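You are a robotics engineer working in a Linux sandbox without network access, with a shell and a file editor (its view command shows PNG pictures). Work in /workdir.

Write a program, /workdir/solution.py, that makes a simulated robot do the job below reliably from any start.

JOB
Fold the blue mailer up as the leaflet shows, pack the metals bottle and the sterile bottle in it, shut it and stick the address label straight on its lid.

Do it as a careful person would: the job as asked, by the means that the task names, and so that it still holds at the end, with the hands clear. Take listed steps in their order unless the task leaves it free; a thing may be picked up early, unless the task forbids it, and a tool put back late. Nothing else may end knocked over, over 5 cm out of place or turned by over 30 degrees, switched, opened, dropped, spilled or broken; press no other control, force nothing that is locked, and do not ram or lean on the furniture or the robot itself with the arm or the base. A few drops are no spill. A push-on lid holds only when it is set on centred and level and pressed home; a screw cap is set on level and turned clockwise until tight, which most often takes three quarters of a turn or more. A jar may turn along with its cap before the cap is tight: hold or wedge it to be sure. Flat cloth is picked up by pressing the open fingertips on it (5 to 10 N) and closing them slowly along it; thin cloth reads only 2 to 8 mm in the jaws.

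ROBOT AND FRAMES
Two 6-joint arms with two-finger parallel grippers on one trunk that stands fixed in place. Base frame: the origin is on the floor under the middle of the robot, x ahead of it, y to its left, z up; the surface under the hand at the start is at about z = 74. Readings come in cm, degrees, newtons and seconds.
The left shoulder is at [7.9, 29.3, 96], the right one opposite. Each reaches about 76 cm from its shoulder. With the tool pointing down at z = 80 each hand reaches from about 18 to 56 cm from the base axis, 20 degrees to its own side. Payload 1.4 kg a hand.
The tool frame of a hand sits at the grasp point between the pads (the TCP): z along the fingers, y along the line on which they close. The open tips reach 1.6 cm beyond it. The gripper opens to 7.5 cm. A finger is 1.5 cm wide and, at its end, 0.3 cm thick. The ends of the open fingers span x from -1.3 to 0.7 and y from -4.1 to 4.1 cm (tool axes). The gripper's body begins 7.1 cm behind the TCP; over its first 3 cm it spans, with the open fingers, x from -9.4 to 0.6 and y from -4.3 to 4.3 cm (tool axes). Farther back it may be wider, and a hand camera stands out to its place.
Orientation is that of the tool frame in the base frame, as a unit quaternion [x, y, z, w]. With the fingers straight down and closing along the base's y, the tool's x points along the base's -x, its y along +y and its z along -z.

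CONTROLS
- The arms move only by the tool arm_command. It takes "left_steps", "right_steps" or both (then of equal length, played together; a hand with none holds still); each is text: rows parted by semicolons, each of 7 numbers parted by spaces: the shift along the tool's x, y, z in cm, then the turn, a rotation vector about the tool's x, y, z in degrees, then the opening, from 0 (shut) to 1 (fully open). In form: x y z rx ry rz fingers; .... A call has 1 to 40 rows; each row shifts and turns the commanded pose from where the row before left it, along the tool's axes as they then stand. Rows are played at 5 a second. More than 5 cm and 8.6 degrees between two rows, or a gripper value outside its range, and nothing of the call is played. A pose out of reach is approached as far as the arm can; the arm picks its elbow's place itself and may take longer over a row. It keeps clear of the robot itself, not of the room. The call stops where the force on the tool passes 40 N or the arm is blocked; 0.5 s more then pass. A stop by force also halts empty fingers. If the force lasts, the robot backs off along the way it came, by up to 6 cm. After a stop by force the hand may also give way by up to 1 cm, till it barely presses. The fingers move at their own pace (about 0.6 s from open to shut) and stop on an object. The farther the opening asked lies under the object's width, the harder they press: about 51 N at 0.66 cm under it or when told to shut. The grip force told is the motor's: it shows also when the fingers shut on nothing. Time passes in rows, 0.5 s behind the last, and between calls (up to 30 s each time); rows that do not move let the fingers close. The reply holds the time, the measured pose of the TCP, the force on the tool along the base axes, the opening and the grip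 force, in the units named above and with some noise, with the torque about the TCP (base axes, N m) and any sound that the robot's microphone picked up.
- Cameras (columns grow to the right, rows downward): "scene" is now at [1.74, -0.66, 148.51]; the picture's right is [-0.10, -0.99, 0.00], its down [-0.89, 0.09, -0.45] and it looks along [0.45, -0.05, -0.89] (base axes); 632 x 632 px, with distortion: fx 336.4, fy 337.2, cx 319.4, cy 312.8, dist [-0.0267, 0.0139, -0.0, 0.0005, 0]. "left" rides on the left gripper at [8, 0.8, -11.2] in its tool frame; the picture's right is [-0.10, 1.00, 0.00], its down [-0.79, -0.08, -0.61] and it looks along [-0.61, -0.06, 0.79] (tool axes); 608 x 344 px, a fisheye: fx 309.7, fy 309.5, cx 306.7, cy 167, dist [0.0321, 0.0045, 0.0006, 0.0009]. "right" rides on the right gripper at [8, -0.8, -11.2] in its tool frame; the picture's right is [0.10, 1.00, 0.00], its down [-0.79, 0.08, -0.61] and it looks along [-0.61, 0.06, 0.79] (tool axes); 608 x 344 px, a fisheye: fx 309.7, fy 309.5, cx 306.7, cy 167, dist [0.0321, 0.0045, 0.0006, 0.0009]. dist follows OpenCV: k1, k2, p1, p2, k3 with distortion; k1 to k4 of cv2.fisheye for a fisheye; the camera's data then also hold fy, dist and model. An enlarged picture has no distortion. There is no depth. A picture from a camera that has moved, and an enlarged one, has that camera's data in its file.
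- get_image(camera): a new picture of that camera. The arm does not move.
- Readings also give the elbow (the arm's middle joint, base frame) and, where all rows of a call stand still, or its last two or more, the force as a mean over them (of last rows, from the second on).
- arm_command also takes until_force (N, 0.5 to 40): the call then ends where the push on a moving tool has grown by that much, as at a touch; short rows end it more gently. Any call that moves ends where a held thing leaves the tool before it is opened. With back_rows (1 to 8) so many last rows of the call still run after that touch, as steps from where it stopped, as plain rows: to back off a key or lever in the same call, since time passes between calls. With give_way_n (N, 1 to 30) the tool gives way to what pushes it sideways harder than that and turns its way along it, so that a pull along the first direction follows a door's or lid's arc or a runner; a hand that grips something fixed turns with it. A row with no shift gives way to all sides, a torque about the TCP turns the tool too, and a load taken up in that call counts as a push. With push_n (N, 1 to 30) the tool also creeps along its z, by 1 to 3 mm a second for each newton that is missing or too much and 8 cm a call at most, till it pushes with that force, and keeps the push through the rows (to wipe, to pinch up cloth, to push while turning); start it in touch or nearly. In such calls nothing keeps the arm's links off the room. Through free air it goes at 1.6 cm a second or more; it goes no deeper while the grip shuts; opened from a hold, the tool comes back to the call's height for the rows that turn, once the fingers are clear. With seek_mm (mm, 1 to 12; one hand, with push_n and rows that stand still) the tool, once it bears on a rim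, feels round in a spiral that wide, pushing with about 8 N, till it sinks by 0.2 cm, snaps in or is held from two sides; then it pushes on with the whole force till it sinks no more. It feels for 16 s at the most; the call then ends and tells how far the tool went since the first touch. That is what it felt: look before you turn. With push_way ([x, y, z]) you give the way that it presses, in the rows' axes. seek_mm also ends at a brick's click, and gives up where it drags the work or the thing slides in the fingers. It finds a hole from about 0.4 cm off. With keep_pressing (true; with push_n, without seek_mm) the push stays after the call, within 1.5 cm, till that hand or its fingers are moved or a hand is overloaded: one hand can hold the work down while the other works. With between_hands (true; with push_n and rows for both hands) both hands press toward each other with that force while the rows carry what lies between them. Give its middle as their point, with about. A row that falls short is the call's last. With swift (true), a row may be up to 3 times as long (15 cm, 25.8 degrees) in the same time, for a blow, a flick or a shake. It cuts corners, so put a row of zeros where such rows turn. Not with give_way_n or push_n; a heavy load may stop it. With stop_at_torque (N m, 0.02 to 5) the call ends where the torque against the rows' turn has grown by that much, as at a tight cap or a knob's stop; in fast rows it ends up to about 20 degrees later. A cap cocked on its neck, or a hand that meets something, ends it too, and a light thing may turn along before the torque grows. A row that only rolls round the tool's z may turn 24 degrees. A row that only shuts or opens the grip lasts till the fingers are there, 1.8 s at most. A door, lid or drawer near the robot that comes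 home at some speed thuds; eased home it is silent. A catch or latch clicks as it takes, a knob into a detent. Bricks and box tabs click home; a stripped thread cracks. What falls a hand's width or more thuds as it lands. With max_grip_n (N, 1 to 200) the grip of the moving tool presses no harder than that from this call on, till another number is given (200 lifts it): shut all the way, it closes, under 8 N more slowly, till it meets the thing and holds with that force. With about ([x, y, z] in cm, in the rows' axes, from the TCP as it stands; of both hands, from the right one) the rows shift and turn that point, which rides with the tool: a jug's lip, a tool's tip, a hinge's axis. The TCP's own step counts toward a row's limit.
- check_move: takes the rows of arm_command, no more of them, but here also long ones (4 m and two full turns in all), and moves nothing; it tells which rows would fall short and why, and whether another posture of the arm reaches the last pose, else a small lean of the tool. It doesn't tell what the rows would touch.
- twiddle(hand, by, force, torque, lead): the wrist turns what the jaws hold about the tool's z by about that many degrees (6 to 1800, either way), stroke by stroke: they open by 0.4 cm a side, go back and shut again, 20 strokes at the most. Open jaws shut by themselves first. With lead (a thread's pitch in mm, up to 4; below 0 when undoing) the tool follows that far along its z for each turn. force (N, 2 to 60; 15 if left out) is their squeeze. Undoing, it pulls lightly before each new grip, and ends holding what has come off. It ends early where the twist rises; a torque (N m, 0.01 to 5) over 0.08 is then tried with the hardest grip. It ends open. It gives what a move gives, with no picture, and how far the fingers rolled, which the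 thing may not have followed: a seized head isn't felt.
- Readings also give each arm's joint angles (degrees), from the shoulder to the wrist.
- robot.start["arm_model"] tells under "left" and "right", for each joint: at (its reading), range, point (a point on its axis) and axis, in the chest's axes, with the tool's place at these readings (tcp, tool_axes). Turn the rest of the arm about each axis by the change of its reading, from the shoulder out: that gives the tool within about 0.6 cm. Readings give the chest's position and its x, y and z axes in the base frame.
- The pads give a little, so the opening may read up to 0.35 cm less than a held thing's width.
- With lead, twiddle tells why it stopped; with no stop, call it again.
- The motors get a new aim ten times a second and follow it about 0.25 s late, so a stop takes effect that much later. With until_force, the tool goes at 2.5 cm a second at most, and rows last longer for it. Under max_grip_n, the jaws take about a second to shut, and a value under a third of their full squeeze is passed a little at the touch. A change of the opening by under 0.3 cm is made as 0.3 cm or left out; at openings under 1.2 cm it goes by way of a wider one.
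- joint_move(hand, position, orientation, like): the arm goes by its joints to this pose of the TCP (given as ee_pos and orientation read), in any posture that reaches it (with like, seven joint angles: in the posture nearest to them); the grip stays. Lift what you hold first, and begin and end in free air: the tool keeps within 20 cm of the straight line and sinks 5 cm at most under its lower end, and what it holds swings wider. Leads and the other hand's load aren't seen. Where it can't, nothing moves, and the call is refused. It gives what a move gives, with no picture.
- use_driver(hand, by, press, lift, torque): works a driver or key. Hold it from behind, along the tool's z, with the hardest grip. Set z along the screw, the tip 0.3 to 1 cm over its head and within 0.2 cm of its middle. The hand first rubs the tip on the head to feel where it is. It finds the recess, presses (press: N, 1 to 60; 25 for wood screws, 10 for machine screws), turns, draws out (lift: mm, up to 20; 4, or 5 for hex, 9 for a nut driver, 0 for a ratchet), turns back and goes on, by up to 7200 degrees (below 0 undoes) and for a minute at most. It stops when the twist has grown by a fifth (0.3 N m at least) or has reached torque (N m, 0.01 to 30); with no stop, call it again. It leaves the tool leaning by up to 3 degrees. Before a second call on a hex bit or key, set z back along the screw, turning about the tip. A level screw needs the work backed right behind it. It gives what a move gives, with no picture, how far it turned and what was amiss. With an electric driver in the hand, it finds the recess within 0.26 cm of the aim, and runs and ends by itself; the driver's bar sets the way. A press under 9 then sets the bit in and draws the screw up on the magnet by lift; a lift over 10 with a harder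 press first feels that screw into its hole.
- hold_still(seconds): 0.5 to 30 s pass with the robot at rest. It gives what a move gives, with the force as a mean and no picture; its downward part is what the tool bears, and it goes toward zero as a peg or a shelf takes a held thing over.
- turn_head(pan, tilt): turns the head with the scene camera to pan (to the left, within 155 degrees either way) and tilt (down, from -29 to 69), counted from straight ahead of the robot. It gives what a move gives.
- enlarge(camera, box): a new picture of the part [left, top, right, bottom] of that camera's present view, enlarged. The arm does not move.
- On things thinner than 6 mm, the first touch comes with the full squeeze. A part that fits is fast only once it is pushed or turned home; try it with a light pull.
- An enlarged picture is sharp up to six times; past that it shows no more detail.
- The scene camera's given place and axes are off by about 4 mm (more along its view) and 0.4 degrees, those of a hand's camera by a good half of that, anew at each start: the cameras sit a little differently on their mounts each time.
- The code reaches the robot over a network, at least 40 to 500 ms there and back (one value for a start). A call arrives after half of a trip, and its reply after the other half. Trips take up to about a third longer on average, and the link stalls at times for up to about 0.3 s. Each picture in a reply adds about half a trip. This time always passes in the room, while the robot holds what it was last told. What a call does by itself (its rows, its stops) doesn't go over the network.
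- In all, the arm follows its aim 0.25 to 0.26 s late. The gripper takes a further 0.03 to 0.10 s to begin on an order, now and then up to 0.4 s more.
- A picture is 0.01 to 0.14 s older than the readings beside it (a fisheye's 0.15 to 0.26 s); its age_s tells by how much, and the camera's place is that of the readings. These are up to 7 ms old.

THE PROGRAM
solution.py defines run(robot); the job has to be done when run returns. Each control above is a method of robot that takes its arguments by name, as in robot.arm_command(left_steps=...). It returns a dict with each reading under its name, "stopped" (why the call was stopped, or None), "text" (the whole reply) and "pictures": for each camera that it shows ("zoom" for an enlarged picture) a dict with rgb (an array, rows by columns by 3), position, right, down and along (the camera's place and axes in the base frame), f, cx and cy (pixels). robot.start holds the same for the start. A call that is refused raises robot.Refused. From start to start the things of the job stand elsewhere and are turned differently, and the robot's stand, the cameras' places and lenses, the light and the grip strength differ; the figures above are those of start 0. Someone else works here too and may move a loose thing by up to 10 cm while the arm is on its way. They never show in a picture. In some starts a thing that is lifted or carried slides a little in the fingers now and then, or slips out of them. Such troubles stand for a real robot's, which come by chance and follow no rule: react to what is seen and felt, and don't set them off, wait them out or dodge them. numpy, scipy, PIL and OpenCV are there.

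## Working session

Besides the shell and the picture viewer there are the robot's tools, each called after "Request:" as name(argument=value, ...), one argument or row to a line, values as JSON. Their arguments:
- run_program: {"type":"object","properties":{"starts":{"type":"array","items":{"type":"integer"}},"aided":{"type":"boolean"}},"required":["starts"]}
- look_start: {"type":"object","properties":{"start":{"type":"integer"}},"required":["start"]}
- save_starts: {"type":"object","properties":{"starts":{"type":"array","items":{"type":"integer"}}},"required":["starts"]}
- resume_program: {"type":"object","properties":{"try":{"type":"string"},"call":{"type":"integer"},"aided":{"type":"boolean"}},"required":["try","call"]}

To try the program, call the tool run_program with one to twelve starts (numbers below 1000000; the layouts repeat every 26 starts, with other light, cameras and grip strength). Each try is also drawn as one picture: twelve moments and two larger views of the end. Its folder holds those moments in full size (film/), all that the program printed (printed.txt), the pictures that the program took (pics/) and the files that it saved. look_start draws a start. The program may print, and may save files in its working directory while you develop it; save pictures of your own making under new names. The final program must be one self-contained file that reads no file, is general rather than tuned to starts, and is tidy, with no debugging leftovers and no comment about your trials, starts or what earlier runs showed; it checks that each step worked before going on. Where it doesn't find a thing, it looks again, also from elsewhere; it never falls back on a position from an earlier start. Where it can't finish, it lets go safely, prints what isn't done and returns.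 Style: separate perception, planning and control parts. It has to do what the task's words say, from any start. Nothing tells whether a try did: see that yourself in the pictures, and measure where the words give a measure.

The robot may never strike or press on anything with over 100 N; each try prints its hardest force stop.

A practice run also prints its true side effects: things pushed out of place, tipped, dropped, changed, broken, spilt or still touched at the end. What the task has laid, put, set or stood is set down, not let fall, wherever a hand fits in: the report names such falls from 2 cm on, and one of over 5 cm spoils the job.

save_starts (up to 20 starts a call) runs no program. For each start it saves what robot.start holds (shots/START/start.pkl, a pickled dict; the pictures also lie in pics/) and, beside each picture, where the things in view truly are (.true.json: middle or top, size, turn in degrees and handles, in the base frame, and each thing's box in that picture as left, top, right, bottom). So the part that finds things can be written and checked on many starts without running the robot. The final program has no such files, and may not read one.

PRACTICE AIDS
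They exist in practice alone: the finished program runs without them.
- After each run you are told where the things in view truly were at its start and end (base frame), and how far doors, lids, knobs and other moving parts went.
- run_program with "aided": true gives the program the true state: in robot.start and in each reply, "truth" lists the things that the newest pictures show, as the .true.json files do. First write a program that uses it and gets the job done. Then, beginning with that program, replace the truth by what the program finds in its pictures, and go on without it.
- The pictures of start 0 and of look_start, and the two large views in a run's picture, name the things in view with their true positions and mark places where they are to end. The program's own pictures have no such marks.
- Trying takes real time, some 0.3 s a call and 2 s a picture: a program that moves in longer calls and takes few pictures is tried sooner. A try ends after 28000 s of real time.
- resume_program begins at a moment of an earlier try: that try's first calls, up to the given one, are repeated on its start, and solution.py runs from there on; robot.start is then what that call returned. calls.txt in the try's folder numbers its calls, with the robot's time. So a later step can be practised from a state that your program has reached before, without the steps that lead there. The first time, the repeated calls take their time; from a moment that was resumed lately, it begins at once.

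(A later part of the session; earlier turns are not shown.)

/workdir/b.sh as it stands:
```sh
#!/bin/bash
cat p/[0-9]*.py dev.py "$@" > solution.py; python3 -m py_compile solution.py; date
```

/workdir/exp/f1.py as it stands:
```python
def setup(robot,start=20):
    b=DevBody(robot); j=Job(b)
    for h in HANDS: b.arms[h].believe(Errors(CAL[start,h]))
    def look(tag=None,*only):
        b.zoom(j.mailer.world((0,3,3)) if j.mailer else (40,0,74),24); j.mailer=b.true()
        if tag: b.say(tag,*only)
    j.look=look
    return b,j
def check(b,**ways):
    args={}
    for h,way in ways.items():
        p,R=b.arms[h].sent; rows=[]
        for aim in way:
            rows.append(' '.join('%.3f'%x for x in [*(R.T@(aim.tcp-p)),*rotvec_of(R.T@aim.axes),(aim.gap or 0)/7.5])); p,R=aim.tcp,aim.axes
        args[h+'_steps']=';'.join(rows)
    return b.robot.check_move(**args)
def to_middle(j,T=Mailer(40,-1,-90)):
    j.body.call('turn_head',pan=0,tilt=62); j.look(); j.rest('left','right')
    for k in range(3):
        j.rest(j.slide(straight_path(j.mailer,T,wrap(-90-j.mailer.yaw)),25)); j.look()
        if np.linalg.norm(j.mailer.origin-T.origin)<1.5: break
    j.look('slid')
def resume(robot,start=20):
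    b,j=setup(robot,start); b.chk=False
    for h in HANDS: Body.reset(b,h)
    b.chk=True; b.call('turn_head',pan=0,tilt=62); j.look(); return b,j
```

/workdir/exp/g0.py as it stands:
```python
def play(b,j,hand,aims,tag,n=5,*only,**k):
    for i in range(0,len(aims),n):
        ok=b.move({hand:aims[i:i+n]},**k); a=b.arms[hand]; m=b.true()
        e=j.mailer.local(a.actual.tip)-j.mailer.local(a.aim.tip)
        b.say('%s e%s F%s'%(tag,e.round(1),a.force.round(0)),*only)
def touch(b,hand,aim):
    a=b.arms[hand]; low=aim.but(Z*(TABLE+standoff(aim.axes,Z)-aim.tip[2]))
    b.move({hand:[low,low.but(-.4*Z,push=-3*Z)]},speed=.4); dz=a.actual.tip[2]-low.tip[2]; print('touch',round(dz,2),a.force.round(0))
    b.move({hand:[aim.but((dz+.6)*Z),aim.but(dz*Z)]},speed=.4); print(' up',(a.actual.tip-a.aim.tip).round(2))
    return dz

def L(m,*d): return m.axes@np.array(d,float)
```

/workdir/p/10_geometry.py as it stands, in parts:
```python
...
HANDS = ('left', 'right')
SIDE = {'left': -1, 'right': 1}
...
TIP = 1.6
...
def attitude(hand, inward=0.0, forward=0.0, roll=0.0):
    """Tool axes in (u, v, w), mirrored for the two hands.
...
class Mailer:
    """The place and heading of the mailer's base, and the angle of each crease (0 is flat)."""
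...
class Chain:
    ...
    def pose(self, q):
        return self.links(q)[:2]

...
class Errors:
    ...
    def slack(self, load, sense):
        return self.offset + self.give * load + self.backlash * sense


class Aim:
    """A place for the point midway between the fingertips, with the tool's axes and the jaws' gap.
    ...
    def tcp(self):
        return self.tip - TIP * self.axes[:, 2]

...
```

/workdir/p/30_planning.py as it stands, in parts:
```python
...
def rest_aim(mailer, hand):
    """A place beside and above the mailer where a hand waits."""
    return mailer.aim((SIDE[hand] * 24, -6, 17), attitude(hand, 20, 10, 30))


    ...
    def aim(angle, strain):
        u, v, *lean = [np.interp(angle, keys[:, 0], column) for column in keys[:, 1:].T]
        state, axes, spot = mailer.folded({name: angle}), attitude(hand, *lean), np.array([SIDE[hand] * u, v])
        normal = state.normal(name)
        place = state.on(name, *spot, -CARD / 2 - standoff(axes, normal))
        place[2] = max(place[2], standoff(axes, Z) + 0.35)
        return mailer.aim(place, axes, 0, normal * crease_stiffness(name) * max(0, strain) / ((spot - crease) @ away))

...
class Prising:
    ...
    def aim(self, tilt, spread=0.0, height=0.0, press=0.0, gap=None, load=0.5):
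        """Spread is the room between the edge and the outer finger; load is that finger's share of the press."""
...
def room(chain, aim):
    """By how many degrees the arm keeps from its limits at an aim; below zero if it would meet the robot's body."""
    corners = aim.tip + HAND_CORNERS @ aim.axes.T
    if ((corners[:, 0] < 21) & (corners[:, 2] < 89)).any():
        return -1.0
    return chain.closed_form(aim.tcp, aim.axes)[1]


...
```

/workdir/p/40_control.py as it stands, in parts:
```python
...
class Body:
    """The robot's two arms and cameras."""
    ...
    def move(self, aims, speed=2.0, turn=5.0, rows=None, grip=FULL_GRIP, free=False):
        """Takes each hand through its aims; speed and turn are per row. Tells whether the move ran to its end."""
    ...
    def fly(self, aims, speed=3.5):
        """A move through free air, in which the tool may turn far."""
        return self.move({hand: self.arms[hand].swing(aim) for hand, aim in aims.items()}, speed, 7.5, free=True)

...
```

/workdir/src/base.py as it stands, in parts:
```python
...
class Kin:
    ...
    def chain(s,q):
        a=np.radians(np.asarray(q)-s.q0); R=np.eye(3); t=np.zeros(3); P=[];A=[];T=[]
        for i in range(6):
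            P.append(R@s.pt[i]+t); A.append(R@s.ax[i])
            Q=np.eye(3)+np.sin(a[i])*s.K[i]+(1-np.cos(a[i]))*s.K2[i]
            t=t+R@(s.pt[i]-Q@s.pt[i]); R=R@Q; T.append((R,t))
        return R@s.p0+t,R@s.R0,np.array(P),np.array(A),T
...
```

```bash
cd /workdir && cat > exp/h1.py <<'E'
def run(robot):
    import pickle
    b=Body(robot); rng=np.random.default_rng(1); log=[]; m=Mailer(40,0,-90)
    b.fly({h:rest_aim(m,h) for h in HANDS})
    for k in range(22):
        aims={}
        for h in HANDS:
            while 1:
                a=m.aim((SIDE[h]*rng.uniform(13,26),rng.uniform(-11,13),rng.uniform(12,17)),attitude(h,rng.uniform(5,55),rng.uniform(-10,25),rng.uniform(-30,90)),0)
                if room(b.arms[h].chain,a)>14 and a.tcp[0]+min(0,(a.axes@[8,0,-11])[0])>24: break
            aims[h]=a
        b.fly(aims)
        for h in HANDS: a=b.arms[h]; log.append((h,0,a.q.copy(),a.command.copy(),a.sense.copy(),a.travel.copy(),a.goal.copy(),a.force))
        for n in range(3):
            W={}
            for h in HANDS:
                a=b.arms[h]; d=rng.choice([-1,1],6)*rng.uniform(1,2.5,6)*[1,1,1,2,2,2]; q=a.goal+d
                p,r=a.chain.pose(q+a.slack(q,np.sign(d)/2)); W[h]=Aim(p+TIP*r[:,2],r,0)
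            b.move(W,speed=(.5,1,2)[n],turn=(2,4,5)[n])
            for h in HANDS: a=b.arms[h]; log.append((h,n+1,a.q.copy(),a.command.copy(),a.sense.copy(),a.travel.copy(),a.goal.copy(),a.force))
    pickle.dump((log,{k:v for k,v in robot.start.items() if k!='pictures'}),open('log.pkl','wb'))
E
./b.sh exp/h1.py
```

```text
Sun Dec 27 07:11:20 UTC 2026
```

Request:
run_program(
  starts=[20,13,5],
  aided=true,
)

```text
start 20: the program ran to its end; ended at 226 s after 89 calls; force stops 0; side effects: none; picture: runs/043_start20/film.png
truly, at the start (base frame, cm): blue mailer middle [37.1, 5.7, 74.1], turned -92.0 degrees; metals bottle middle [34.9, 36.2, 75.7], turned 122.0 degrees; blue mailer inside top [37.5, 5.6, 74.2], turned -92.0 degrees; sterile bottle middle [55.1, 32.0, 75.7], turned -4.0 degrees; address label middle [40.3, -43.4, 81.5], turned -75.0 degrees; blue mailer left inner wall middle [37.8, 23.2, 74.1], turned to 0.0 degrees (shut 90.0, open 0.0); blue mailer left wall top middle [37.7, 20.5, 74.1], turned to 0.0 degrees (shut 90.0, open 0.0); blue mailer right front ear middle [29.1, -5.7, 74.1], turned to -0.0 degrees (shut 90.0, open 0.0); blue mailer left front ear middle [29.9, 17.6, 74.1], turned to -0.0 degrees (shut 90.0, open 0.0); blue mailer left outer wall middle [37.6, 17.8, 74.1], turned to 0.0 degrees (shut 90.0, open 0.0); blue mailer right outer wall middle [36.7, -6.4, 74.1], turned to 0.0 degrees (shut 90.0, open 0.0); blue mailer right wall top middle [36.6, -9.2, 74.1], turned to 0.0 degrees (shut 90.0, open 0.0); blue mailer right inner wall middle [36.5, -11.8, 74.1], turned to 0.0 degrees (shut 90.0, open 0.0); blue mailer left back ear middle [45.2, 17.0, 74.1], turned to 0.0 degrees (shut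 90.0, open 0.0); blue mailer front wall middle [29.4, 5.9, 74.1], turned to 0.0 degrees (shut 90.0, open 0.0); blue mailer right back ear middle [44.3, -6.2, 74.1], turned to 0.0 degrees (shut 90.0, open 0.0)
truly, at the end (base frame, cm): blue mailer middle [37.1, 5.7, 74.1], turned -92.0 degrees; metals bottle middle [34.9, 36.2, 75.7], turned 122.0 degrees; blue mailer inside top [37.5, 5.6, 74.2], turned -92.0 degrees; sterile bottle middle [55.1, 32.0, 75.7], turned -4.0 degrees; address label middle [40.3, -43.4, 81.5], turned -75.0 degrees; blue mailer right inner wall middle [36.5, -11.8, 74.1], turned to 0.0 degrees (shut 90.0, open 0.0); blue mailer right wall top middle [36.6, -9.2, 74.1], turned to 0.0 degrees (shut 90.0, open 0.0); blue mailer right outer wall middle [36.7, -6.4, 74.1], turned to 0.0 degrees (shut 90.0, open 0.0); blue mailer right back ear middle [44.3, -6.2, 74.1], turned to 0.0 degrees (shut 90.0, open 0.0); blue mailer left front ear middle [29.9, 17.6, 74.1], turned to -0.0 degrees (shut 90.0, open 0.0); blue mailer left wall top middle [37.7, 20.5, 74.1], turned to 0.0 degrees (shut 90.0, open 0.0); blue mailer left inner wall middle [37.8, 23.2, 74.1], turned to 0.0 degrees (shut 90.0, open 0.0); blue mailer left outer wall middle [37.6, 17.8, 74.1], turned to 0.0 degrees (shut 90.0, open 0.0); blue mailer right front ear middle [29.1, -5.7, 74.1], turned to -0.0 degrees (shut 90.0, open 0.0); blue mailer right lid wing middle [52.4, -5.5, 74.1], turned to 0.0 degrees (shut 90.0, open 0.0); blue mailer left back ear middle [45.2, 17.0, 74.1], turned to 0.0 degrees (shut 90.0, open 0.0)
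truly, parts that move: blue mailer left inner wall turns from 90 (shut) to 0 (open) degrees: 0 at the start, 0 to 0 on the way, 0 at the end; blue mailer left wall top turns from 90 (shut) to 0 (open) degrees: 0 at the start, 0 to 0 on the way, 0 at the end; blue mailer right front ear turns from 90 (shut) to 0 (open) degrees: -0 at the start, -0 to -0 on the way, -0 at the end; blue mailer left front ear turns from 90 (shut) to 0 (open) degrees: -0 at the start, -0 to -0 on the way, -0 at the end; blue mailer left outer wall turns from 90 (shut) to 0 (open) degrees: 0 at the start, 0 to 0 on the way, 0 at the end; blue mailer right outer wall turns from 90 (shut) to 0 (open) degrees: 0 at the start, 0 to 0 on the way, 0 at the end; blue mailer right wall top turns from 90 (shut) to 0 (open) degrees: 0 at the start, 0 to 0 on the way, 0 at the end; blue mailer right inner wall turns from 90 (shut) to 0 (open) degrees: 0 at the start, 0 to 0 on the way, 0 at the end

start 13: the program ran to its end; ended at 206 s after 89 calls; force stops 0; side effects: none; picture: runs/043_start13/film.png
truly, at the start (base frame, cm): blue mailer middle [38.0, -8.0, 74.1], turned -113.0 degrees; metals bottle middle [52.8, 17.8, 75.7], turned 162.0 degrees; blue mailer inside top [38.4, -8.1, 74.2], turned -113.0 degrees; sterile bottle middle [41.1, 19.8, 75.7], turned 123.0 degrees; address label middle [41.7, -36.9, 81.5], turned -80.0 degrees; blue mailer right outer wall middle [33.2, -19.1, 74.1], turned to 0.0 degrees (shut 90.0, open 0.0); blue mailer right wall top middle [32.2, -21.6, 74.1], turned to 0.0 degrees (shut 90.0, open 0.0); blue mailer right inner wall middle [31.1, -24.1, 74.1], turned to 0.0 degrees (shut 90.0, open 0.0); blue mailer right back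 ear middle [40.4, -21.7, 74.1], turned to 0.0 degrees (shut 90.0, open 0.0); blue mailer right front ear middle [26.4, -15.6, 74.1], turned to -0.0 degrees (shut 90.0, open 0.0); blue mailer back wall middle [45.2, -11.1, 74.1], turned to -0.0 degrees (shut 90.0, open 0.0); blue mailer front wall middle [30.9, -4.9, 74.1], turned to 0.0 degrees (shut 90.0, open 0.0); blue mailer right lid wing middle [48.2, -23.9, 74.1], turned to 0.0 degrees (shut 90.0, open 0.0); label feeder middle [46.0, -36.1, 77.7], turned -80.0 degrees; blue mailer lid middle [52.3, -14.1, 74.1], turned to -0.0 degrees (shut 90.0, open 0.0); blue mailer left outer wall middle [42.8, 3.1, 74.1], turned to 0.0 degrees (shut 90.0, open 0.0)
truly, at the end (base frame, cm): blue mailer middle [38.0, -8.0, 74.1], turned -113.0 degrees; metals bottle middle [52.8, 17.8, 75.7], turned 162.0 degrees; blue mailer inside top [38.4, -8.1, 74.2], turned -113.0 degrees; sterile bottle middle [41.1, 19.8, 75.7], turned 123.0 degrees; address label middle [41.7, -36.9, 81.5], turned -80.0 degrees; blue mailer right back ear middle [40.4, -21.7, 74.1], turned to 0.0 degrees (shut 90.0, open 0.0); blue mailer right outer wall middle [33.2, -19.1, 74.1], turned to 0.0 degrees (shut 90.0, open 0.0); blue mailer right wall top middle [32.2, -21.6, 74.1], turned to 0.0 degrees (shut 90.0, open 0.0); blue mailer back wall middle [45.2, -11.1, 74.1], turned to -0.0 degrees (shut 90.0, open 0.0); blue mailer right inner wall middle [31.1, -24.1, 74.1], turned to 0.0 degrees (shut 90.0, open 0.0); blue mailer right lid wing middle [48.2, -23.9, 74.1], turned to 0.0 degrees (shut 90.0, open 0.0); blue mailer right front ear middle [26.4, -15.6, 74.1], turned to -0.0 degrees (shut 90.0, open 0.0); blue mailer lid middle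 [52.3, -14.1, 74.1], turned to -0.0 degrees (shut 90.0, open 0.0); blue mailer front wall middle [30.9, -4.9, 74.1], turned to 0.0 degrees (shut 90.0, open 0.0); label feeder middle [46.0, -36.1, 77.7], turned -80.0 degrees; blue mailer left front ear middle [35.7, 5.7, 74.1], turned to -0.0 degrees (shut 90.0, open 0.0)
truly, parts that move: blue mailer right outer wall turns from 90 (shut) to 0 (open) degrees: 0 at the start, 0 to 0 on the way, 0 at the end; blue mailer right wall top turns from 90 (shut) to 0 (open) degrees: 0 at the start, 0 to 0 on the way, 0 at the end; blue mailer right inner wall turns from 90 (shut) to 0 (open) degrees: 0 at the start, 0 to 0 on the way, 0 at the end; blue mailer right back ear turns from 90 (shut) to 0 (open) degrees: 0 at the start, 0 to 0 on the way, 0 at the end; blue mailer right front ear turns from 90 (shut) to 0 (open) degrees: -0 at the start, -0 to -0 on the way, -0 at the end; blue mailer back wall turns from 90 (shut) to 0 (open) degrees: -0 at the start, -0 to -0 on the way, -0 at the end; blue mailer front wall turns from 90 (shut) to 0 (open) degrees: 0 at the start, 0 to 0 on the way, 0 at the end; blue mailer right lid wing turns from 90 (shut) to 0 (open) degrees: 0 at the start, 0 to 0 on the way, 0 at the end

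start 5: the program ran to its end; ended at 231 s after 89 calls; force stops 0; side effects: none; picture: runs/043_start5/film.png
truly, at the start (base frame, cm): blue mailer middle [44.2, -9.9, 74.1], turned 21.0 degrees; metals bottle middle [63.3, 6.9, 75.7], turned 6.0 degrees; blue mailer inside top [44.1, -9.5, 74.2], turned 21.0 degrees; sterile bottle middle [50.4, 18.4, 75.7], turned 141.0 degrees; address label middle [41.7, -38.7, 81.5], turned -121.0 degrees; blue mailer left front ear middle [36.2, -21.2, 74.1], turned to -0.0 degrees (shut 90.0, open 0.0); blue mailer left inner wall middle [27.9, -16.3, 74.1], turned to 0.0 degrees (shut 90.0, open 0.0); blue mailer left wall top middle [30.4, -15.3, 74.1], turned to 0.0 degrees (shut 90.0, open 0.0); blue mailer left outer wall middle [32.9, -14.3, 74.1], turned to -0.0 degrees (shut 90.0, open 0.0); blue mailer left back ear middle [30.6, -7.0, 74.1], turned to 0.0 degrees (shut 90.0, open 0.0); blue mailer front wall middle [47.0, -17.1, 74.1], turned to 0.0 degrees (shut 90.0, open 0.0); label feeder middle [45.3, -40.9, 77.7], turned -121.0 degrees; blue mailer back wall middle [41.4, -2.6, 74.1], turned to -0.0 degrees (shut 90.0, open 0.0); blue mailer left lid wing middle [28.6, 0.9, 74.1], turned to 0.0 degrees (shut 90.0, open 0.0); blue mailer right front ear middle [57.8, -12.8, 74.1], turned to -0.0 degrees (shut 90.0, open 0.0); blue mailer lid middle [38.6, 4.5, 74.1], turned to -0.0 degrees (shut 90.0, open 0.0)
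truly, at the end (base frame, cm): blue mailer middle [44.2, -9.9, 74.1], turned 21.0 degrees; metals bottle middle [63.3, 6.9, 75.7], turned 6.0 degrees; blue mailer inside top [44.1, -9.5, 74.2], turned 21.0 degrees; sterile bottle middle [50.4, 18.4, 75.7], turned 141.0 degrees; address label middle [41.7, -38.7, 81.5], turned -121.0 degrees; blue mailer left front ear middle [36.2, -21.2, 74.1], turned to -0.0 degrees (shut 90.0, open 0.0); blue mailer front wall middle [47.0, -17.1, 74.1], turned to 0.0 degrees (shut 90.0, open 0.0); blue mailer left outer wall middle [32.9, -14.3, 74.1], turned to -0.0 degrees (shut 90.0, open 0.0); blue mailer left wall top middle [30.4, -15.3, 74.1], turned to 0.0 degrees (shut 90.0, open 0.0); blue mailer left inner wall middle [27.9, -16.3, 74.1], turned to 0.0 degrees (shut 90.0, open 0.0); blue mailer left back ear middle [30.6, -7.0, 74.1], turned to 0.0 degrees (shut 90.0, open 0.0); blue mailer back wall middle [41.4, -2.6, 74.1], turned to -0.0 degrees (shut 90.0, open 0.0); blue mailer tuck flap middle [35.9, 11.4, 74.1], turned to -0.0 degrees (shut 90.0, open 0.0); blue mailer right front ear middle [57.8, -12.8, 74.1], turned to -0.0 degrees (shut 90.0, open 0.0); blue mailer right outer wall middle [55.5, -5.5, 74.1], turned to 0.0 degrees (shut 90.0, open 0.0); blue mailer lid middle [38.6, 4.5, 74.1], turned to -0.0 degrees (shut 90.0, open 0.0)
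truly, parts that move: blue mailer left front ear turns from 90 (shut) to 0 (open) degrees: -0 at the start, -0 to -0 on the way, -0 at the end; blue mailer left inner wall turns from 90 (shut) to 0 (open) degrees: 0 at the start, 0 to 0 on the way, 0 at the end; blue mailer left wall top turns from 90 (shut) to 0 (open) degrees: 0 at the start, 0 to 0 on the way, 0 at the end; blue mailer left outer wall turns from 90 (shut) to 0 (open) degrees: -0 at the start, -0 to -0 on the way, -0 at the end; blue mailer left back ear turns from 90 (shut) to 0 (open) degrees: 0 at the start, 0 to 0 on the way, 0 at the end; blue mailer front wall turns from 90 (shut) to 0 (open) degrees: 0 at the start, 0 to 0 on the way, 0 at the end; blue mailer back wall turns from 90 (shut) to 0 (open) degrees: -0 at the start, -0 to -0 on the way, -0 at the end; blue mailer left lid wing turns from 90 (shut) to 0 (open) degrees: 0 at the start, 0 to 0 on the way, 0 at the end
```

```bash
cd /workdir && ls && ls p exp runs | head -120 && cat b.sh && wc -l p/*.py dev.py exp/f1.py exp/g0.py exp/g1.py exp/g2.py
```

```text
__pycache__
b.sh
cal.txt
calres.pkl
chk.py
dev.py
exp
geo.py
lay.py
mont.py
p
pics
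rect.py
runs
self.pkl
sheet.py
shots
solution.py
src
start0
t1.py
t2.py
t3.py
t4.py
t5.py
t6.py
t7.py
t8.py
t9.py
v
exp:
e1.py
e10.py
e11.py
e12.py
e13.py
e2.py
e3.py
e4.py
e5.py
e6.py
e7.py
e8.py
e9.py
f1.py
f2.py
f3.py
f4.py
f5.py
g0.py
g1.py
g2.py
h1.py

p:
10_geometry.py
30_planning.py
40_control.py
50_job.py

runs:
003_start0
004_start19
005_start20
006_start20
007_start20
008_start20
009_start20
010_start20
011_start20
012_start20
012_start3
013_start13
013_start20
014_start13
014_start20
015_start20
016_start20
017_start20
018_start20
019_start20
020_start12
021_start20
022_start20
023_start20
024_start20
025_start20
026_start20
027_start20
028_start20
029_start20
030_start20
031_start20
032_start20
033_start20
034_start20
035_start20
036_start20
037_start20
038_start20
039_start20
040_start20
041_start20
042_start20
043_start13
043_start20
043_start5
#!/bin/bash
cat p/[0-9]*.py dev.py "$@" > solution.py; python3 -m py_compile solution.py; date
  292 p/10_geometry.py
  130 p/30_planning.py
  193 p/40_control.py
   42 p/50_job.py
   35 dev.py
   26 exp/f1.py
   12 exp/g0.py
   26 exp/g1.py
   25 exp/g2.py
  781 total
```

```bash
cd /workdir && cat p/10_geometry.py p/30_planning.py
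```

```text
"""Folds a roll-end mailer, packs two bottles in it, shuts it and labels it.

The file has five parts: geometry and models, perception, planning, control, and the job itself.
Lengths are in cm, angles in degrees and forces in N. Places on the mailer are (u, v, w): u runs along the
base to its right end, v from the front wall to the lid, and w upward.
"""
import itertools

import cv2
import numpy as np
from scipy.ndimage import distance_transform_edt, map_coordinates
from scipy.optimize import least_squares
from scipy.spatial.transform import Rotation

# ======================================================================================================
# Geometry and models
# ======================================================================================================

X, Y, Z = np.eye(3)
TABLE = 74.0
HANDS = ('left', 'right')
SIDE = {'left': -1, 'right': 1}
OTHER = {'left': 'right', 'right': 'left'}
TIP = 1.6
JAW = 7.5


def unit(v):
    v = np.asarray(v, float)
    return v / np.linalg.norm(v)


def sin(degrees):
    return np.sin(np.radians(degrees))


def cos(degrees):
    return np.cos(np.radians(degrees))


def wrap(degrees, period=360.0):
    return (degrees + period / 2) % period - period / 2


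def rot(axis, degrees):
    x, y, z = unit(axis)
    k = np.array([[0, -z, y], [z, 0, -x], [-y, x, 0]])
    return np.eye(3) + sin(degrees) * k + (1 - cos(degrees)) * k @ k


def turn_of(rotvec):
    return Rotation.from_rotvec(np.radians(rotvec)).as_matrix()


def rotvec_of(matrix):
    return np.degrees(Rotation.from_matrix(matrix).as_rotvec())


def angle_about(axis, a, b):
    """The signed angle that turns a to b, seen along the axis."""
    return np.degrees(np.arctan2(axis @ np.cross(a, b), a @ b - (a @ axis) * (b @ axis)))


def attitude(hand, inward=0.0, forward=0.0, roll=0.0):
    """Tool axes in (u, v, w), mirrored for the two hands.

    With all angles zero the fingers point down, the jaws close along u and the camera faces the robot. Roll
    turns the camera to the hand's outer side; then the fingers swing toward the middle and toward the lid.
    """
    side = SIDE[hand]
    down = np.column_stack([-Y, -X, -Z])
    return rot(X, forward) @ rot(Y, side * inward) @ rot(Z, side * roll) @ down


def _mirrored(half):
    return half + [(-u, v) for u, v in half[::-1]]


def _panel_table():
    """Name -> (parent, a point of the crease, the flat direction away from the crease, outline)."""
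    notch = [(-1.1, -10.3), (-.75, -9.5), (0, -9.2), (.75, -9.5), (1.1, -10.3)]
    tuck = [(8.35, 20.64), (8.35, 22.9), (8.15, 23.8), (7.7, 24.5), (7.0, 24.95), (6.1, 25.1)]
    table = {
        'base': (None, (0, 0), (0, 0), _mirrored([(9.58, -5.3), (9.58, 5.3)])),
        'front': ('base', (0, -5.3), (0, -1), notch + _mirrored([(9.4, -10.3), (9.4, -5.3)])),
        'back': ('base', (0, 5.3), (0, 1), _mirrored([(9.4, 5.3), (9.4, 10.3)])),
        'lid': ('back', (0, 10.3), (0, 1), _mirrored([(8.78, 10.3), (8.78, 20.64)])),
        'tuck': ('lid', (0, 20.64), (0, 1), _mirrored(tuck)),
    }
    ear = [(9.35, 5.45), (13.9, 5.45), (14.3, 5.9), (14.3, 8.6), (11.8, 10.05), (9.35, 10.15)]
    wing = [(8.76, 10.4), (10, 10.85), (11.5, 12.4), (12.95, 14.9), (12.95, 18.7), (8.76, 20.2)]
    for hand, s in SIDE.items():
        parts = {
            'front ear': ('front', 9.35, [(u, -v) for u, v in ear]),
            'back ear': ('back', 9.35, ear),
            'outer': ('base', 9.58, [(9.58, -5.4), (14.58, -5.4), (14.58, 5.4), (9.58, 5.4)]),
            'top': (hand + ' outer', 14.58, [(14.58, -5.1), (15.06, -5.1), (15.06, 5.1), (14.58, 5.1)]),
            'inner': (hand + ' top', 15.06, [(15.06, -5.1), (19.97, -4.8), (19.97, 4.8), (15.06, 5.1)]),
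            'wing': ('lid', 8.76, wing),
        }
        for name, (parent, crease, outline) in parts.items():
            table[hand + ' ' + name] = (parent, (s * crease, 0), (s, 0), [(s * u, v) for u, v in outline])
    return table


PANELS = _panel_table()
CARD = 0.16


class Mailer:
    """The place and heading of the mailer's base, and the angle of each crease (0 is flat)."""

    def __init__(self, x, y, yaw, angles=None):
        self.origin = np.array([x, y, TABLE])
        self.yaw = yaw
        self.axes = rot(Z, yaw)
        self.angles = dict.fromkeys(PANELS, 0.0) | (angles or {})

    def folded(self, angles):
        return Mailer(*self.origin[:2], self.yaw, self.angles | angles)

    def moved(self, x, y, yaw):
        return Mailer(x, y, yaw, self.angles)

    def world(self, place):
        return self.origin + np.asarray(place, float) @ self.axes.T

    def local(self, point):
        return (np.asarray(point, float) - self.origin) @ self.axes

    def aim(self, place, axes, gap=None, push=(0, 0, 0)):
        return Aim(self.world(place), self.axes @ axes, gap, self.axes @ np.asarray(push, float))

    def frame(self, name):
        """Rotation and shift that take flat (u, v, 0) points of a panel's middle plane to folded (u, v, w)."""
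        parent, crease, away, _ = PANELS[name]
        if parent is None:
            return np.eye(3), Z * CARD / 2
        turn, shift = self.frame(parent)
        fold = rot((away[1], -away[0], 0), self.angles[name])
        pivot = np.array([*crease, 0.0])
        return turn @ fold, shift + turn @ (pivot - fold @ pivot)

    def on(self, name, u, v, inside=0.0):
        """Where the flat point (u, v) of a panel is, as (u, v, w); inside shifts it along the inner normal."""
        turn, shift = self.frame(name)
        return turn @ np.array([u, v, inside]) + shift

    def normal(self, name):
        return self.frame(name)[0][:, 2]

    def outline(self, name):
        turn, shift = self.frame(name)
        return self.world(np.array(PANELS[name][3]) @ turn[:, :2].T + shift)


class Chain:
    """Kinematics of one arm, from the arm model that the robot gives."""

    USED = [0, 1, 3, 4, 5, 6]

    def __init__(self, start, hand):
        model = start['arm_model'][hand]
        chest, origin = np.array(start['chest axes']).T, np.array(start['chest position'])
        self.q0 = np.array(model['at'])[self.USED]
        self.limits = np.array(model['range'])[self.USED]
        self.points = np.array(model['point'])[self.USED] @ chest.T + origin
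        self.axes = np.array([unit(chest @ axis) for axis in np.array(model['axis'])[self.USED]])
        self.p0 = chest @ np.array(model['tcp']) + origin
        self.r0 = Rotation.from_matrix(chest @ np.array(model['tool_axes']).T).as_matrix()
        self.skew = np.array([np.cross(np.eye(3), axis) for axis in self.axes])
        self.skew2 = self.skew @ self.skew
        wrist = self.points[5] + self.axes[5] * ((self.points[4] - self.points[5]) @ self.axes[5])
        self.wrist = self.r0.T @ (wrist - self.p0)

    def links(self, q):
        """The TCP, the tool's axes, and a point and the axis of each joint."""
        a = np.radians(q - self.q0)[:, None, None]
        turns = np.eye(3) + np.sin(a) * self.skew + (1 - np.cos(a)) * self.skew2
        r, t, points, axes = np.eye(3), np.zeros(3), np.empty((6, 3)), np.empty((6, 3))
        for i in range(6):
            points[i], axes[i] = r @ self.points[i] + t, r @ self.axes[i]
            r = r @ turns[i]
            t = points[i] - r @ self.points[i]
        return r @ self.p0 + t, r @ self.r0, points, axes

    def pose(self, q):
        return self.links(q)[:2]

    def jacobian(self, q):
        p, r, points, axes = self.links(q)
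        return p, r, np.vstack([np.cross(axes, p - points).T, axes.T])

    def closed_form(self, p, r):
        """Elbow-up joint angles for a pose, and how many degrees they keep from the nearest limit."""
        pts, ax = self.points, self.axes
        wrist0 = self.p0 + self.r0 @ self.wrist
        wrist = p + r @ self.wrist
        d = np.zeros(6)
        d[0] = angle_about(ax[0], wrist0 - pts[0], wrist - pts[0])
        back = rot(ax[0], -d[0])
        wrist, r = pts[0] + back @ (wrist - pts[0]), back @ r
        link0, link = wrist0 - pts[3], unit(r[:, 2] - ax[1] * (r[:, 2] @ ax[1]))
        pitch = angle_about(ax[1], link0, link)
        reach = wrist - link * np.linalg.norm(link0) - pts[1]
        upper, fore = pts[2] - pts[1], pts[3] - pts[2]
        a, b = np.linalg.norm(upper), np.linalg.norm(fore)
        bend = (reach @ reach - a * a - b * b) / (2 * a * b)
        bend0 = angle_about(ax[1], upper, fore)
        elbow = np.copysign(np.degrees(np.arccos(np.clip(bend, -1, 1))), bend0) - bend0
        d[1] = angle_about(ax[1], upper + rot(ax[1], elbow) @ fore, reach)
        d[2] = elbow * np.sign(ax[2] @ ax[1])
        d[3] = wrap(pitch - d[1] - elbow) * np.sign(ax[3] @ ax[1])
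        r = rot(ax[1], -pitch) @ r
        d[4] = angle_about(ax[4], self.r0[:, 2], r[:, 2])
        d[5] = angle_about(ax[5], self.r0[:, 0], rot(ax[4], -d[4]) @ r[:, 0])
        middle = self.limits.mean(1)
        q = middle + wrap(self.q0 + d - middle)
        spare = np.minimum(q - self.limits[:, 0], self.limits[:, 1] - q).min()
        return q, min(spare, (0.95 - bend) * 100)

    def load(self, q):
        """Roughly the torque (N m) that the arm's weight puts on each joint, beyond that of a usual posture."""
        p, r, points, axes = self.links(q)
        masses = [(1, 1.4, points[1:3].mean(0)), (2, 1.0, points[2:4].mean(0)), (3, .45, points[4]),
                  (4, .4, points[5]), (5, .7, p + r @ np.array([-4, 0, -9.0]))]
        torque = -np.array([0, 11, 5.4, .5, 0, 0])
        for joint, mass, centre in masses:
            arms = (centre - points[:joint + 1]) / 100
            torque[:joint + 1] += 9.81 * mass * (arms[:, 0] * axes[:joint + 1, 1] - arms[:, 1] * axes[:joint + 1, 0])
        return torque

    def solve(self, p, r, q):
        """Joint angles near q for a pose, and the distance that is left."""
        weight = np.array([1, 1, 1, 15, 15, 15.0])
        for _ in range(30):
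            at, axes, jac = self.jacobian(q)
            error = np.r_[p - at, np.radians(rotvec_of(r @ axes.T))] * weight
            if np.abs(error).max() < 2e-3:
                break
            jac = jac * weight[:, None]
            step = np.degrees(np.linalg.solve(jac.T @ jac + 0.05 * np.eye(6), jac.T @ error))
            q = np.clip(q + step * min(1, 25 / np.abs(step).max()), *self.limits.T)
        return q, np.linalg.norm(error)


class Errors:
    """How an arm's true joint angles and camera mount differ from what is read.

    The 24 values are, for each joint, an offset, a give under load and half the backlash, and then a shift
    and a turn of the camera on its mount.
    """

    USUAL = np.r_[np.zeros(6), 0, .1, .15, .4, .4, 0, -.15, -.08, -.03, -.05, -.03, -.08, np.zeros(6)]
    SPREAD = np.r_[1, 1.5, 2.5, 3, 2, 2.5, 1e-3, .05, .08, .4, .4, 1e-3, [.05] * 6, [.2] * 3, [.25] * 3]

    def __init__(self, values=USUAL):
        self.values = np.array(values, float)
        self.offset, self.give, self.backlash, mount = self.values.reshape(4, 6)
        self.shift, self.turn = mount[:3], turn_of(mount[3:])

    def slack(self, load, sense):
        return self.offset + self.give * load + self.backlash * sense


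class Aim:
    """A place for the point midway between the fingertips, with the tool's axes and the jaws' gap.

    The tool is to exert the force push and, about that point, the torque twist (N cm).
    """

    def __init__(self, tip, axes, gap=None, push=(0, 0, 0), twist=(0, 0, 0)):
        self.tip, self.axes, self.gap = np.asarray(tip, float), axes, gap
        self.push, self.twist = np.asarray(push, float), np.asarray(twist, float)

    @property
    def tcp(self):
        return self.tip - TIP * self.axes[:, 2]

    def but(self, shift=(0, 0, 0), gap=None, push=(0, 0, 0)):
        """This aim, shifted, and with no force unless one is given."""
        return Aim(self.tip + shift, self.axes, self.gap if gap is None else gap, push)

    def with_gap(self, gap):
        return Aim(self.tip, self.axes, gap, self.push, self.twist)

    def toward(self, other, part):
        def mix(name):
            return getattr(self, name) * (1 - part) + getattr(other, name) * part

        axes = self.axes @ turn_of(part * rotvec_of(self.axes.T @ other.axes))
        return Aim(mix('tip'), axes, mix('gap'), mix('push'), mix('twist'))


# ======================================================================================================
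# Planning
# ======================================================================================================

def standoff(axes, normal):
    """How far the middle of shut fingertips is from a plane that their corner touches."""
    return 0.6 * abs(axes[:, 0] @ normal) + 0.22 * abs(axes[:, 1] @ normal)


def rest_aim(mailer, hand):
    """A place beside and above the mailer where a hand waits."""
    return mailer.aim((SIDE[hand] * 24, -6, 17), attitude(hand, 20, 10, 30))


def pin_aim(mailer, hand, u, v, gap, lean, heading=0.0):
    """Two fingertips standing on a flat panel; u is counted toward the hand's own side."""
    axes = rot(Z, -SIDE[hand] * heading) @ attitude(hand, lean, 0, 90)
    return mailer.aim((SIDE[hand] * u, v, CARD + standoff(axes, Z)), axes, gap)


def rest_after(angle):
    """The angle to which a crease springs back after it was bent so far."""
    return max(0.0, 0.55 * angle - 3.7)


def sweep(mailer, hand, name, keys, back_to=None):
    """Aims for shut fingers that push a panel round its crease, and aims that let it come back gently.

    Each key holds the panel's angle, the flat place (u, v) that is touched, and the tool's attitude; u is
    counted toward the hand's own side.
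    """
    keys = np.array(keys, float)
    _, crease, away, _ = PANELS[name]

    def aim(angle, strain):
        u, v, *lean = [np.interp(angle, keys[:, 0], column) for column in keys[:, 1:].T]
        state, axes, spot = mailer.folded({name: angle}), attitude(hand, *lean), np.array([SIDE[hand] * u, v])
        normal = state.normal(name)
        place = state.on(name, *spot, -CARD / 2 - standoff(axes, normal))
        place[2] = max(place[2], standoff(axes, Z) + 0.35)
        return mailer.aim(place, axes, 0, normal * crease_stiffness(name) * max(0, strain) / ((spot - crease) @ away))

    first, last = keys[[0, -1], 0]
    rest = max(rest_after(last), mailer.angles[name])
    forth = [aim(a, min(a - mailer.angles[name], a - rest_after(a))) for a in np.r_[np.arange(first, last - 2, 6), last]]
    back = [aim(a, 0.7 * (a - rest)) for a in np.arange(last - 6, (rest - 8 if back_to is None else back_to), -6)]
    return forth, back


def crease_stiffness(name):
    """N cm for each degree; it goes with the crease's length."""
    _, crease, away, outline = PANELS[name]
    points = np.array(outline)
    on_crease = points[np.abs((points - crease) @ away) < 0.05]
    return 0.013 * np.ptp(on_crease @ (away[1], away[0]))


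class Prising:
    """Lifts the edge of a flat flap: one finger stands just behind its crease, the other takes the edge up."""

    def __init__(self, mailer, hand, flap, behind=1.4):
        side = SIDE[hand]
        self.mailer = mailer
        crease, self.outward, self.width, self.upright = {
            'front': ((side * 2.8, -5.3, 0), -Y, 5.0, attitude(hand, 10, 0, 90)),
            'back': ((side * 11.0, 5.3, 0), Y, 4.8, attitude(hand, 0, 0, 90)),
            'back ear': ((side * 9.35, 7.3, 0), side * X, 4.95, attitude(hand, 0, 20, 0)),
            'wing': ((side * 8.76, 16.6, 0), side * X, 4.19, attitude(hand, 0, 40, 0)),
            'inner': ((side * 14.58, 0, 0), side * X, 5.39, attitude(hand, 0, 15, 0)),
        }[flap]
        self.foot = crease - behind * self.outward + Z * (CARD + standoff(self.upright, Z))
        self.span = self.width + behind

    def aim(self, tilt, spread=0.0, height=0.0, press=0.0, gap=None, load=0.5):
        """Spread is the room between the edge and the outer finger; load is that finger's share of the press."""
        lift, span = rot(np.cross(self.outward, Z), tilt), self.span + spread
        aim = self.mailer.aim(self.foot + height * Z + lift @ self.outward * span / 2, lift @ self.upright,
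                              span if gap is None else gap, -press * Z)
        aim.twist = np.cross(self.mailer.axes @ lift @ self.outward * span * (load - 0.5), aim.push)
        return aim


HAND_CORNERS = np.array([(x, y, z) for x in (-9.4, 0.6) for y in (-4.5, 4.5) for z in (-8.7, -12)] + [(8, 0, -12.8)])


def room(chain, aim):
    """By how many degrees the arm keeps from its limits at an aim; below zero if it would meet the robot's body."""
    corners = aim.tip + HAND_CORNERS @ aim.axes.T
    if ((corners[:, 0] < 21) & (corners[:, 2] < 89)).any():
        return -1.0
    return chain.closed_form(aim.tcp, aim.axes)[1]


def straight_path(start, end, turn):
    """Poses of the blank on a straight slide in which it turns about its middle."""
    middle = np.array([0, 5.0, 0])
    a, b = start.world(middle), end.world(middle)
    count = int(max(np.linalg.norm(b - a) / 2, abs(turn) / 8)) + 1
    path = []
    for part in np.linspace(0, 1, count + 1):
        yaw = start.yaw + part * turn
        path.append(start.moved(*(a + part * (b - a) - rot(Z, yaw) @ middle)[:2], yaw))
    return path


def sliding_stroke(chains, path, edge):
    """The hand and aims with which two fingertips, pressed on the blank, take it farthest along a path."""
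    spots = [(0, 5), (0, 0), (0, 10), (-5, 3), (5, 3), (0, -4), (0, 15), (-10, 0), (10, 0), (0, 20), (-15, 0), (15, 0)]
    best = (0, None, None)
    for lean, (u, v), hand, heading in itertools.product((0, 15, 30), spots, HANDS, range(0, 360, 30)):
        axes = rot(Z, heading) @ attitude(hand, 0, lean)
        aims, least, roll = [], 90.0, None
        for pose in path:
            aim = pose.aim((u, v, CARD + standoff(axes, Z)), axes, JAW)
            spare = room(chains[hand], aim)
            if spare < 10 or aim.tip[0] - abs(aim.axes[0, 1]) * JAW / 2 < edge + 1:
                break
            last, roll = roll, chains[hand].closed_form(aim.tcp, aim.axes)[0][5]
            if last is not None and abs(roll - last) > 60:
                break
            aims.append(aim)
            least = min(least, spare)
        worth = len(aims) + min(least, 25) / 50 - np.hypot(u, v - 5) / 40 - lean / 150
        if len(aims) > 1 and worth > best[0]:
            best = (worth, hand, aims)
        if best[0] > len(path) + 0.3:
            break
    return best[1:]
```

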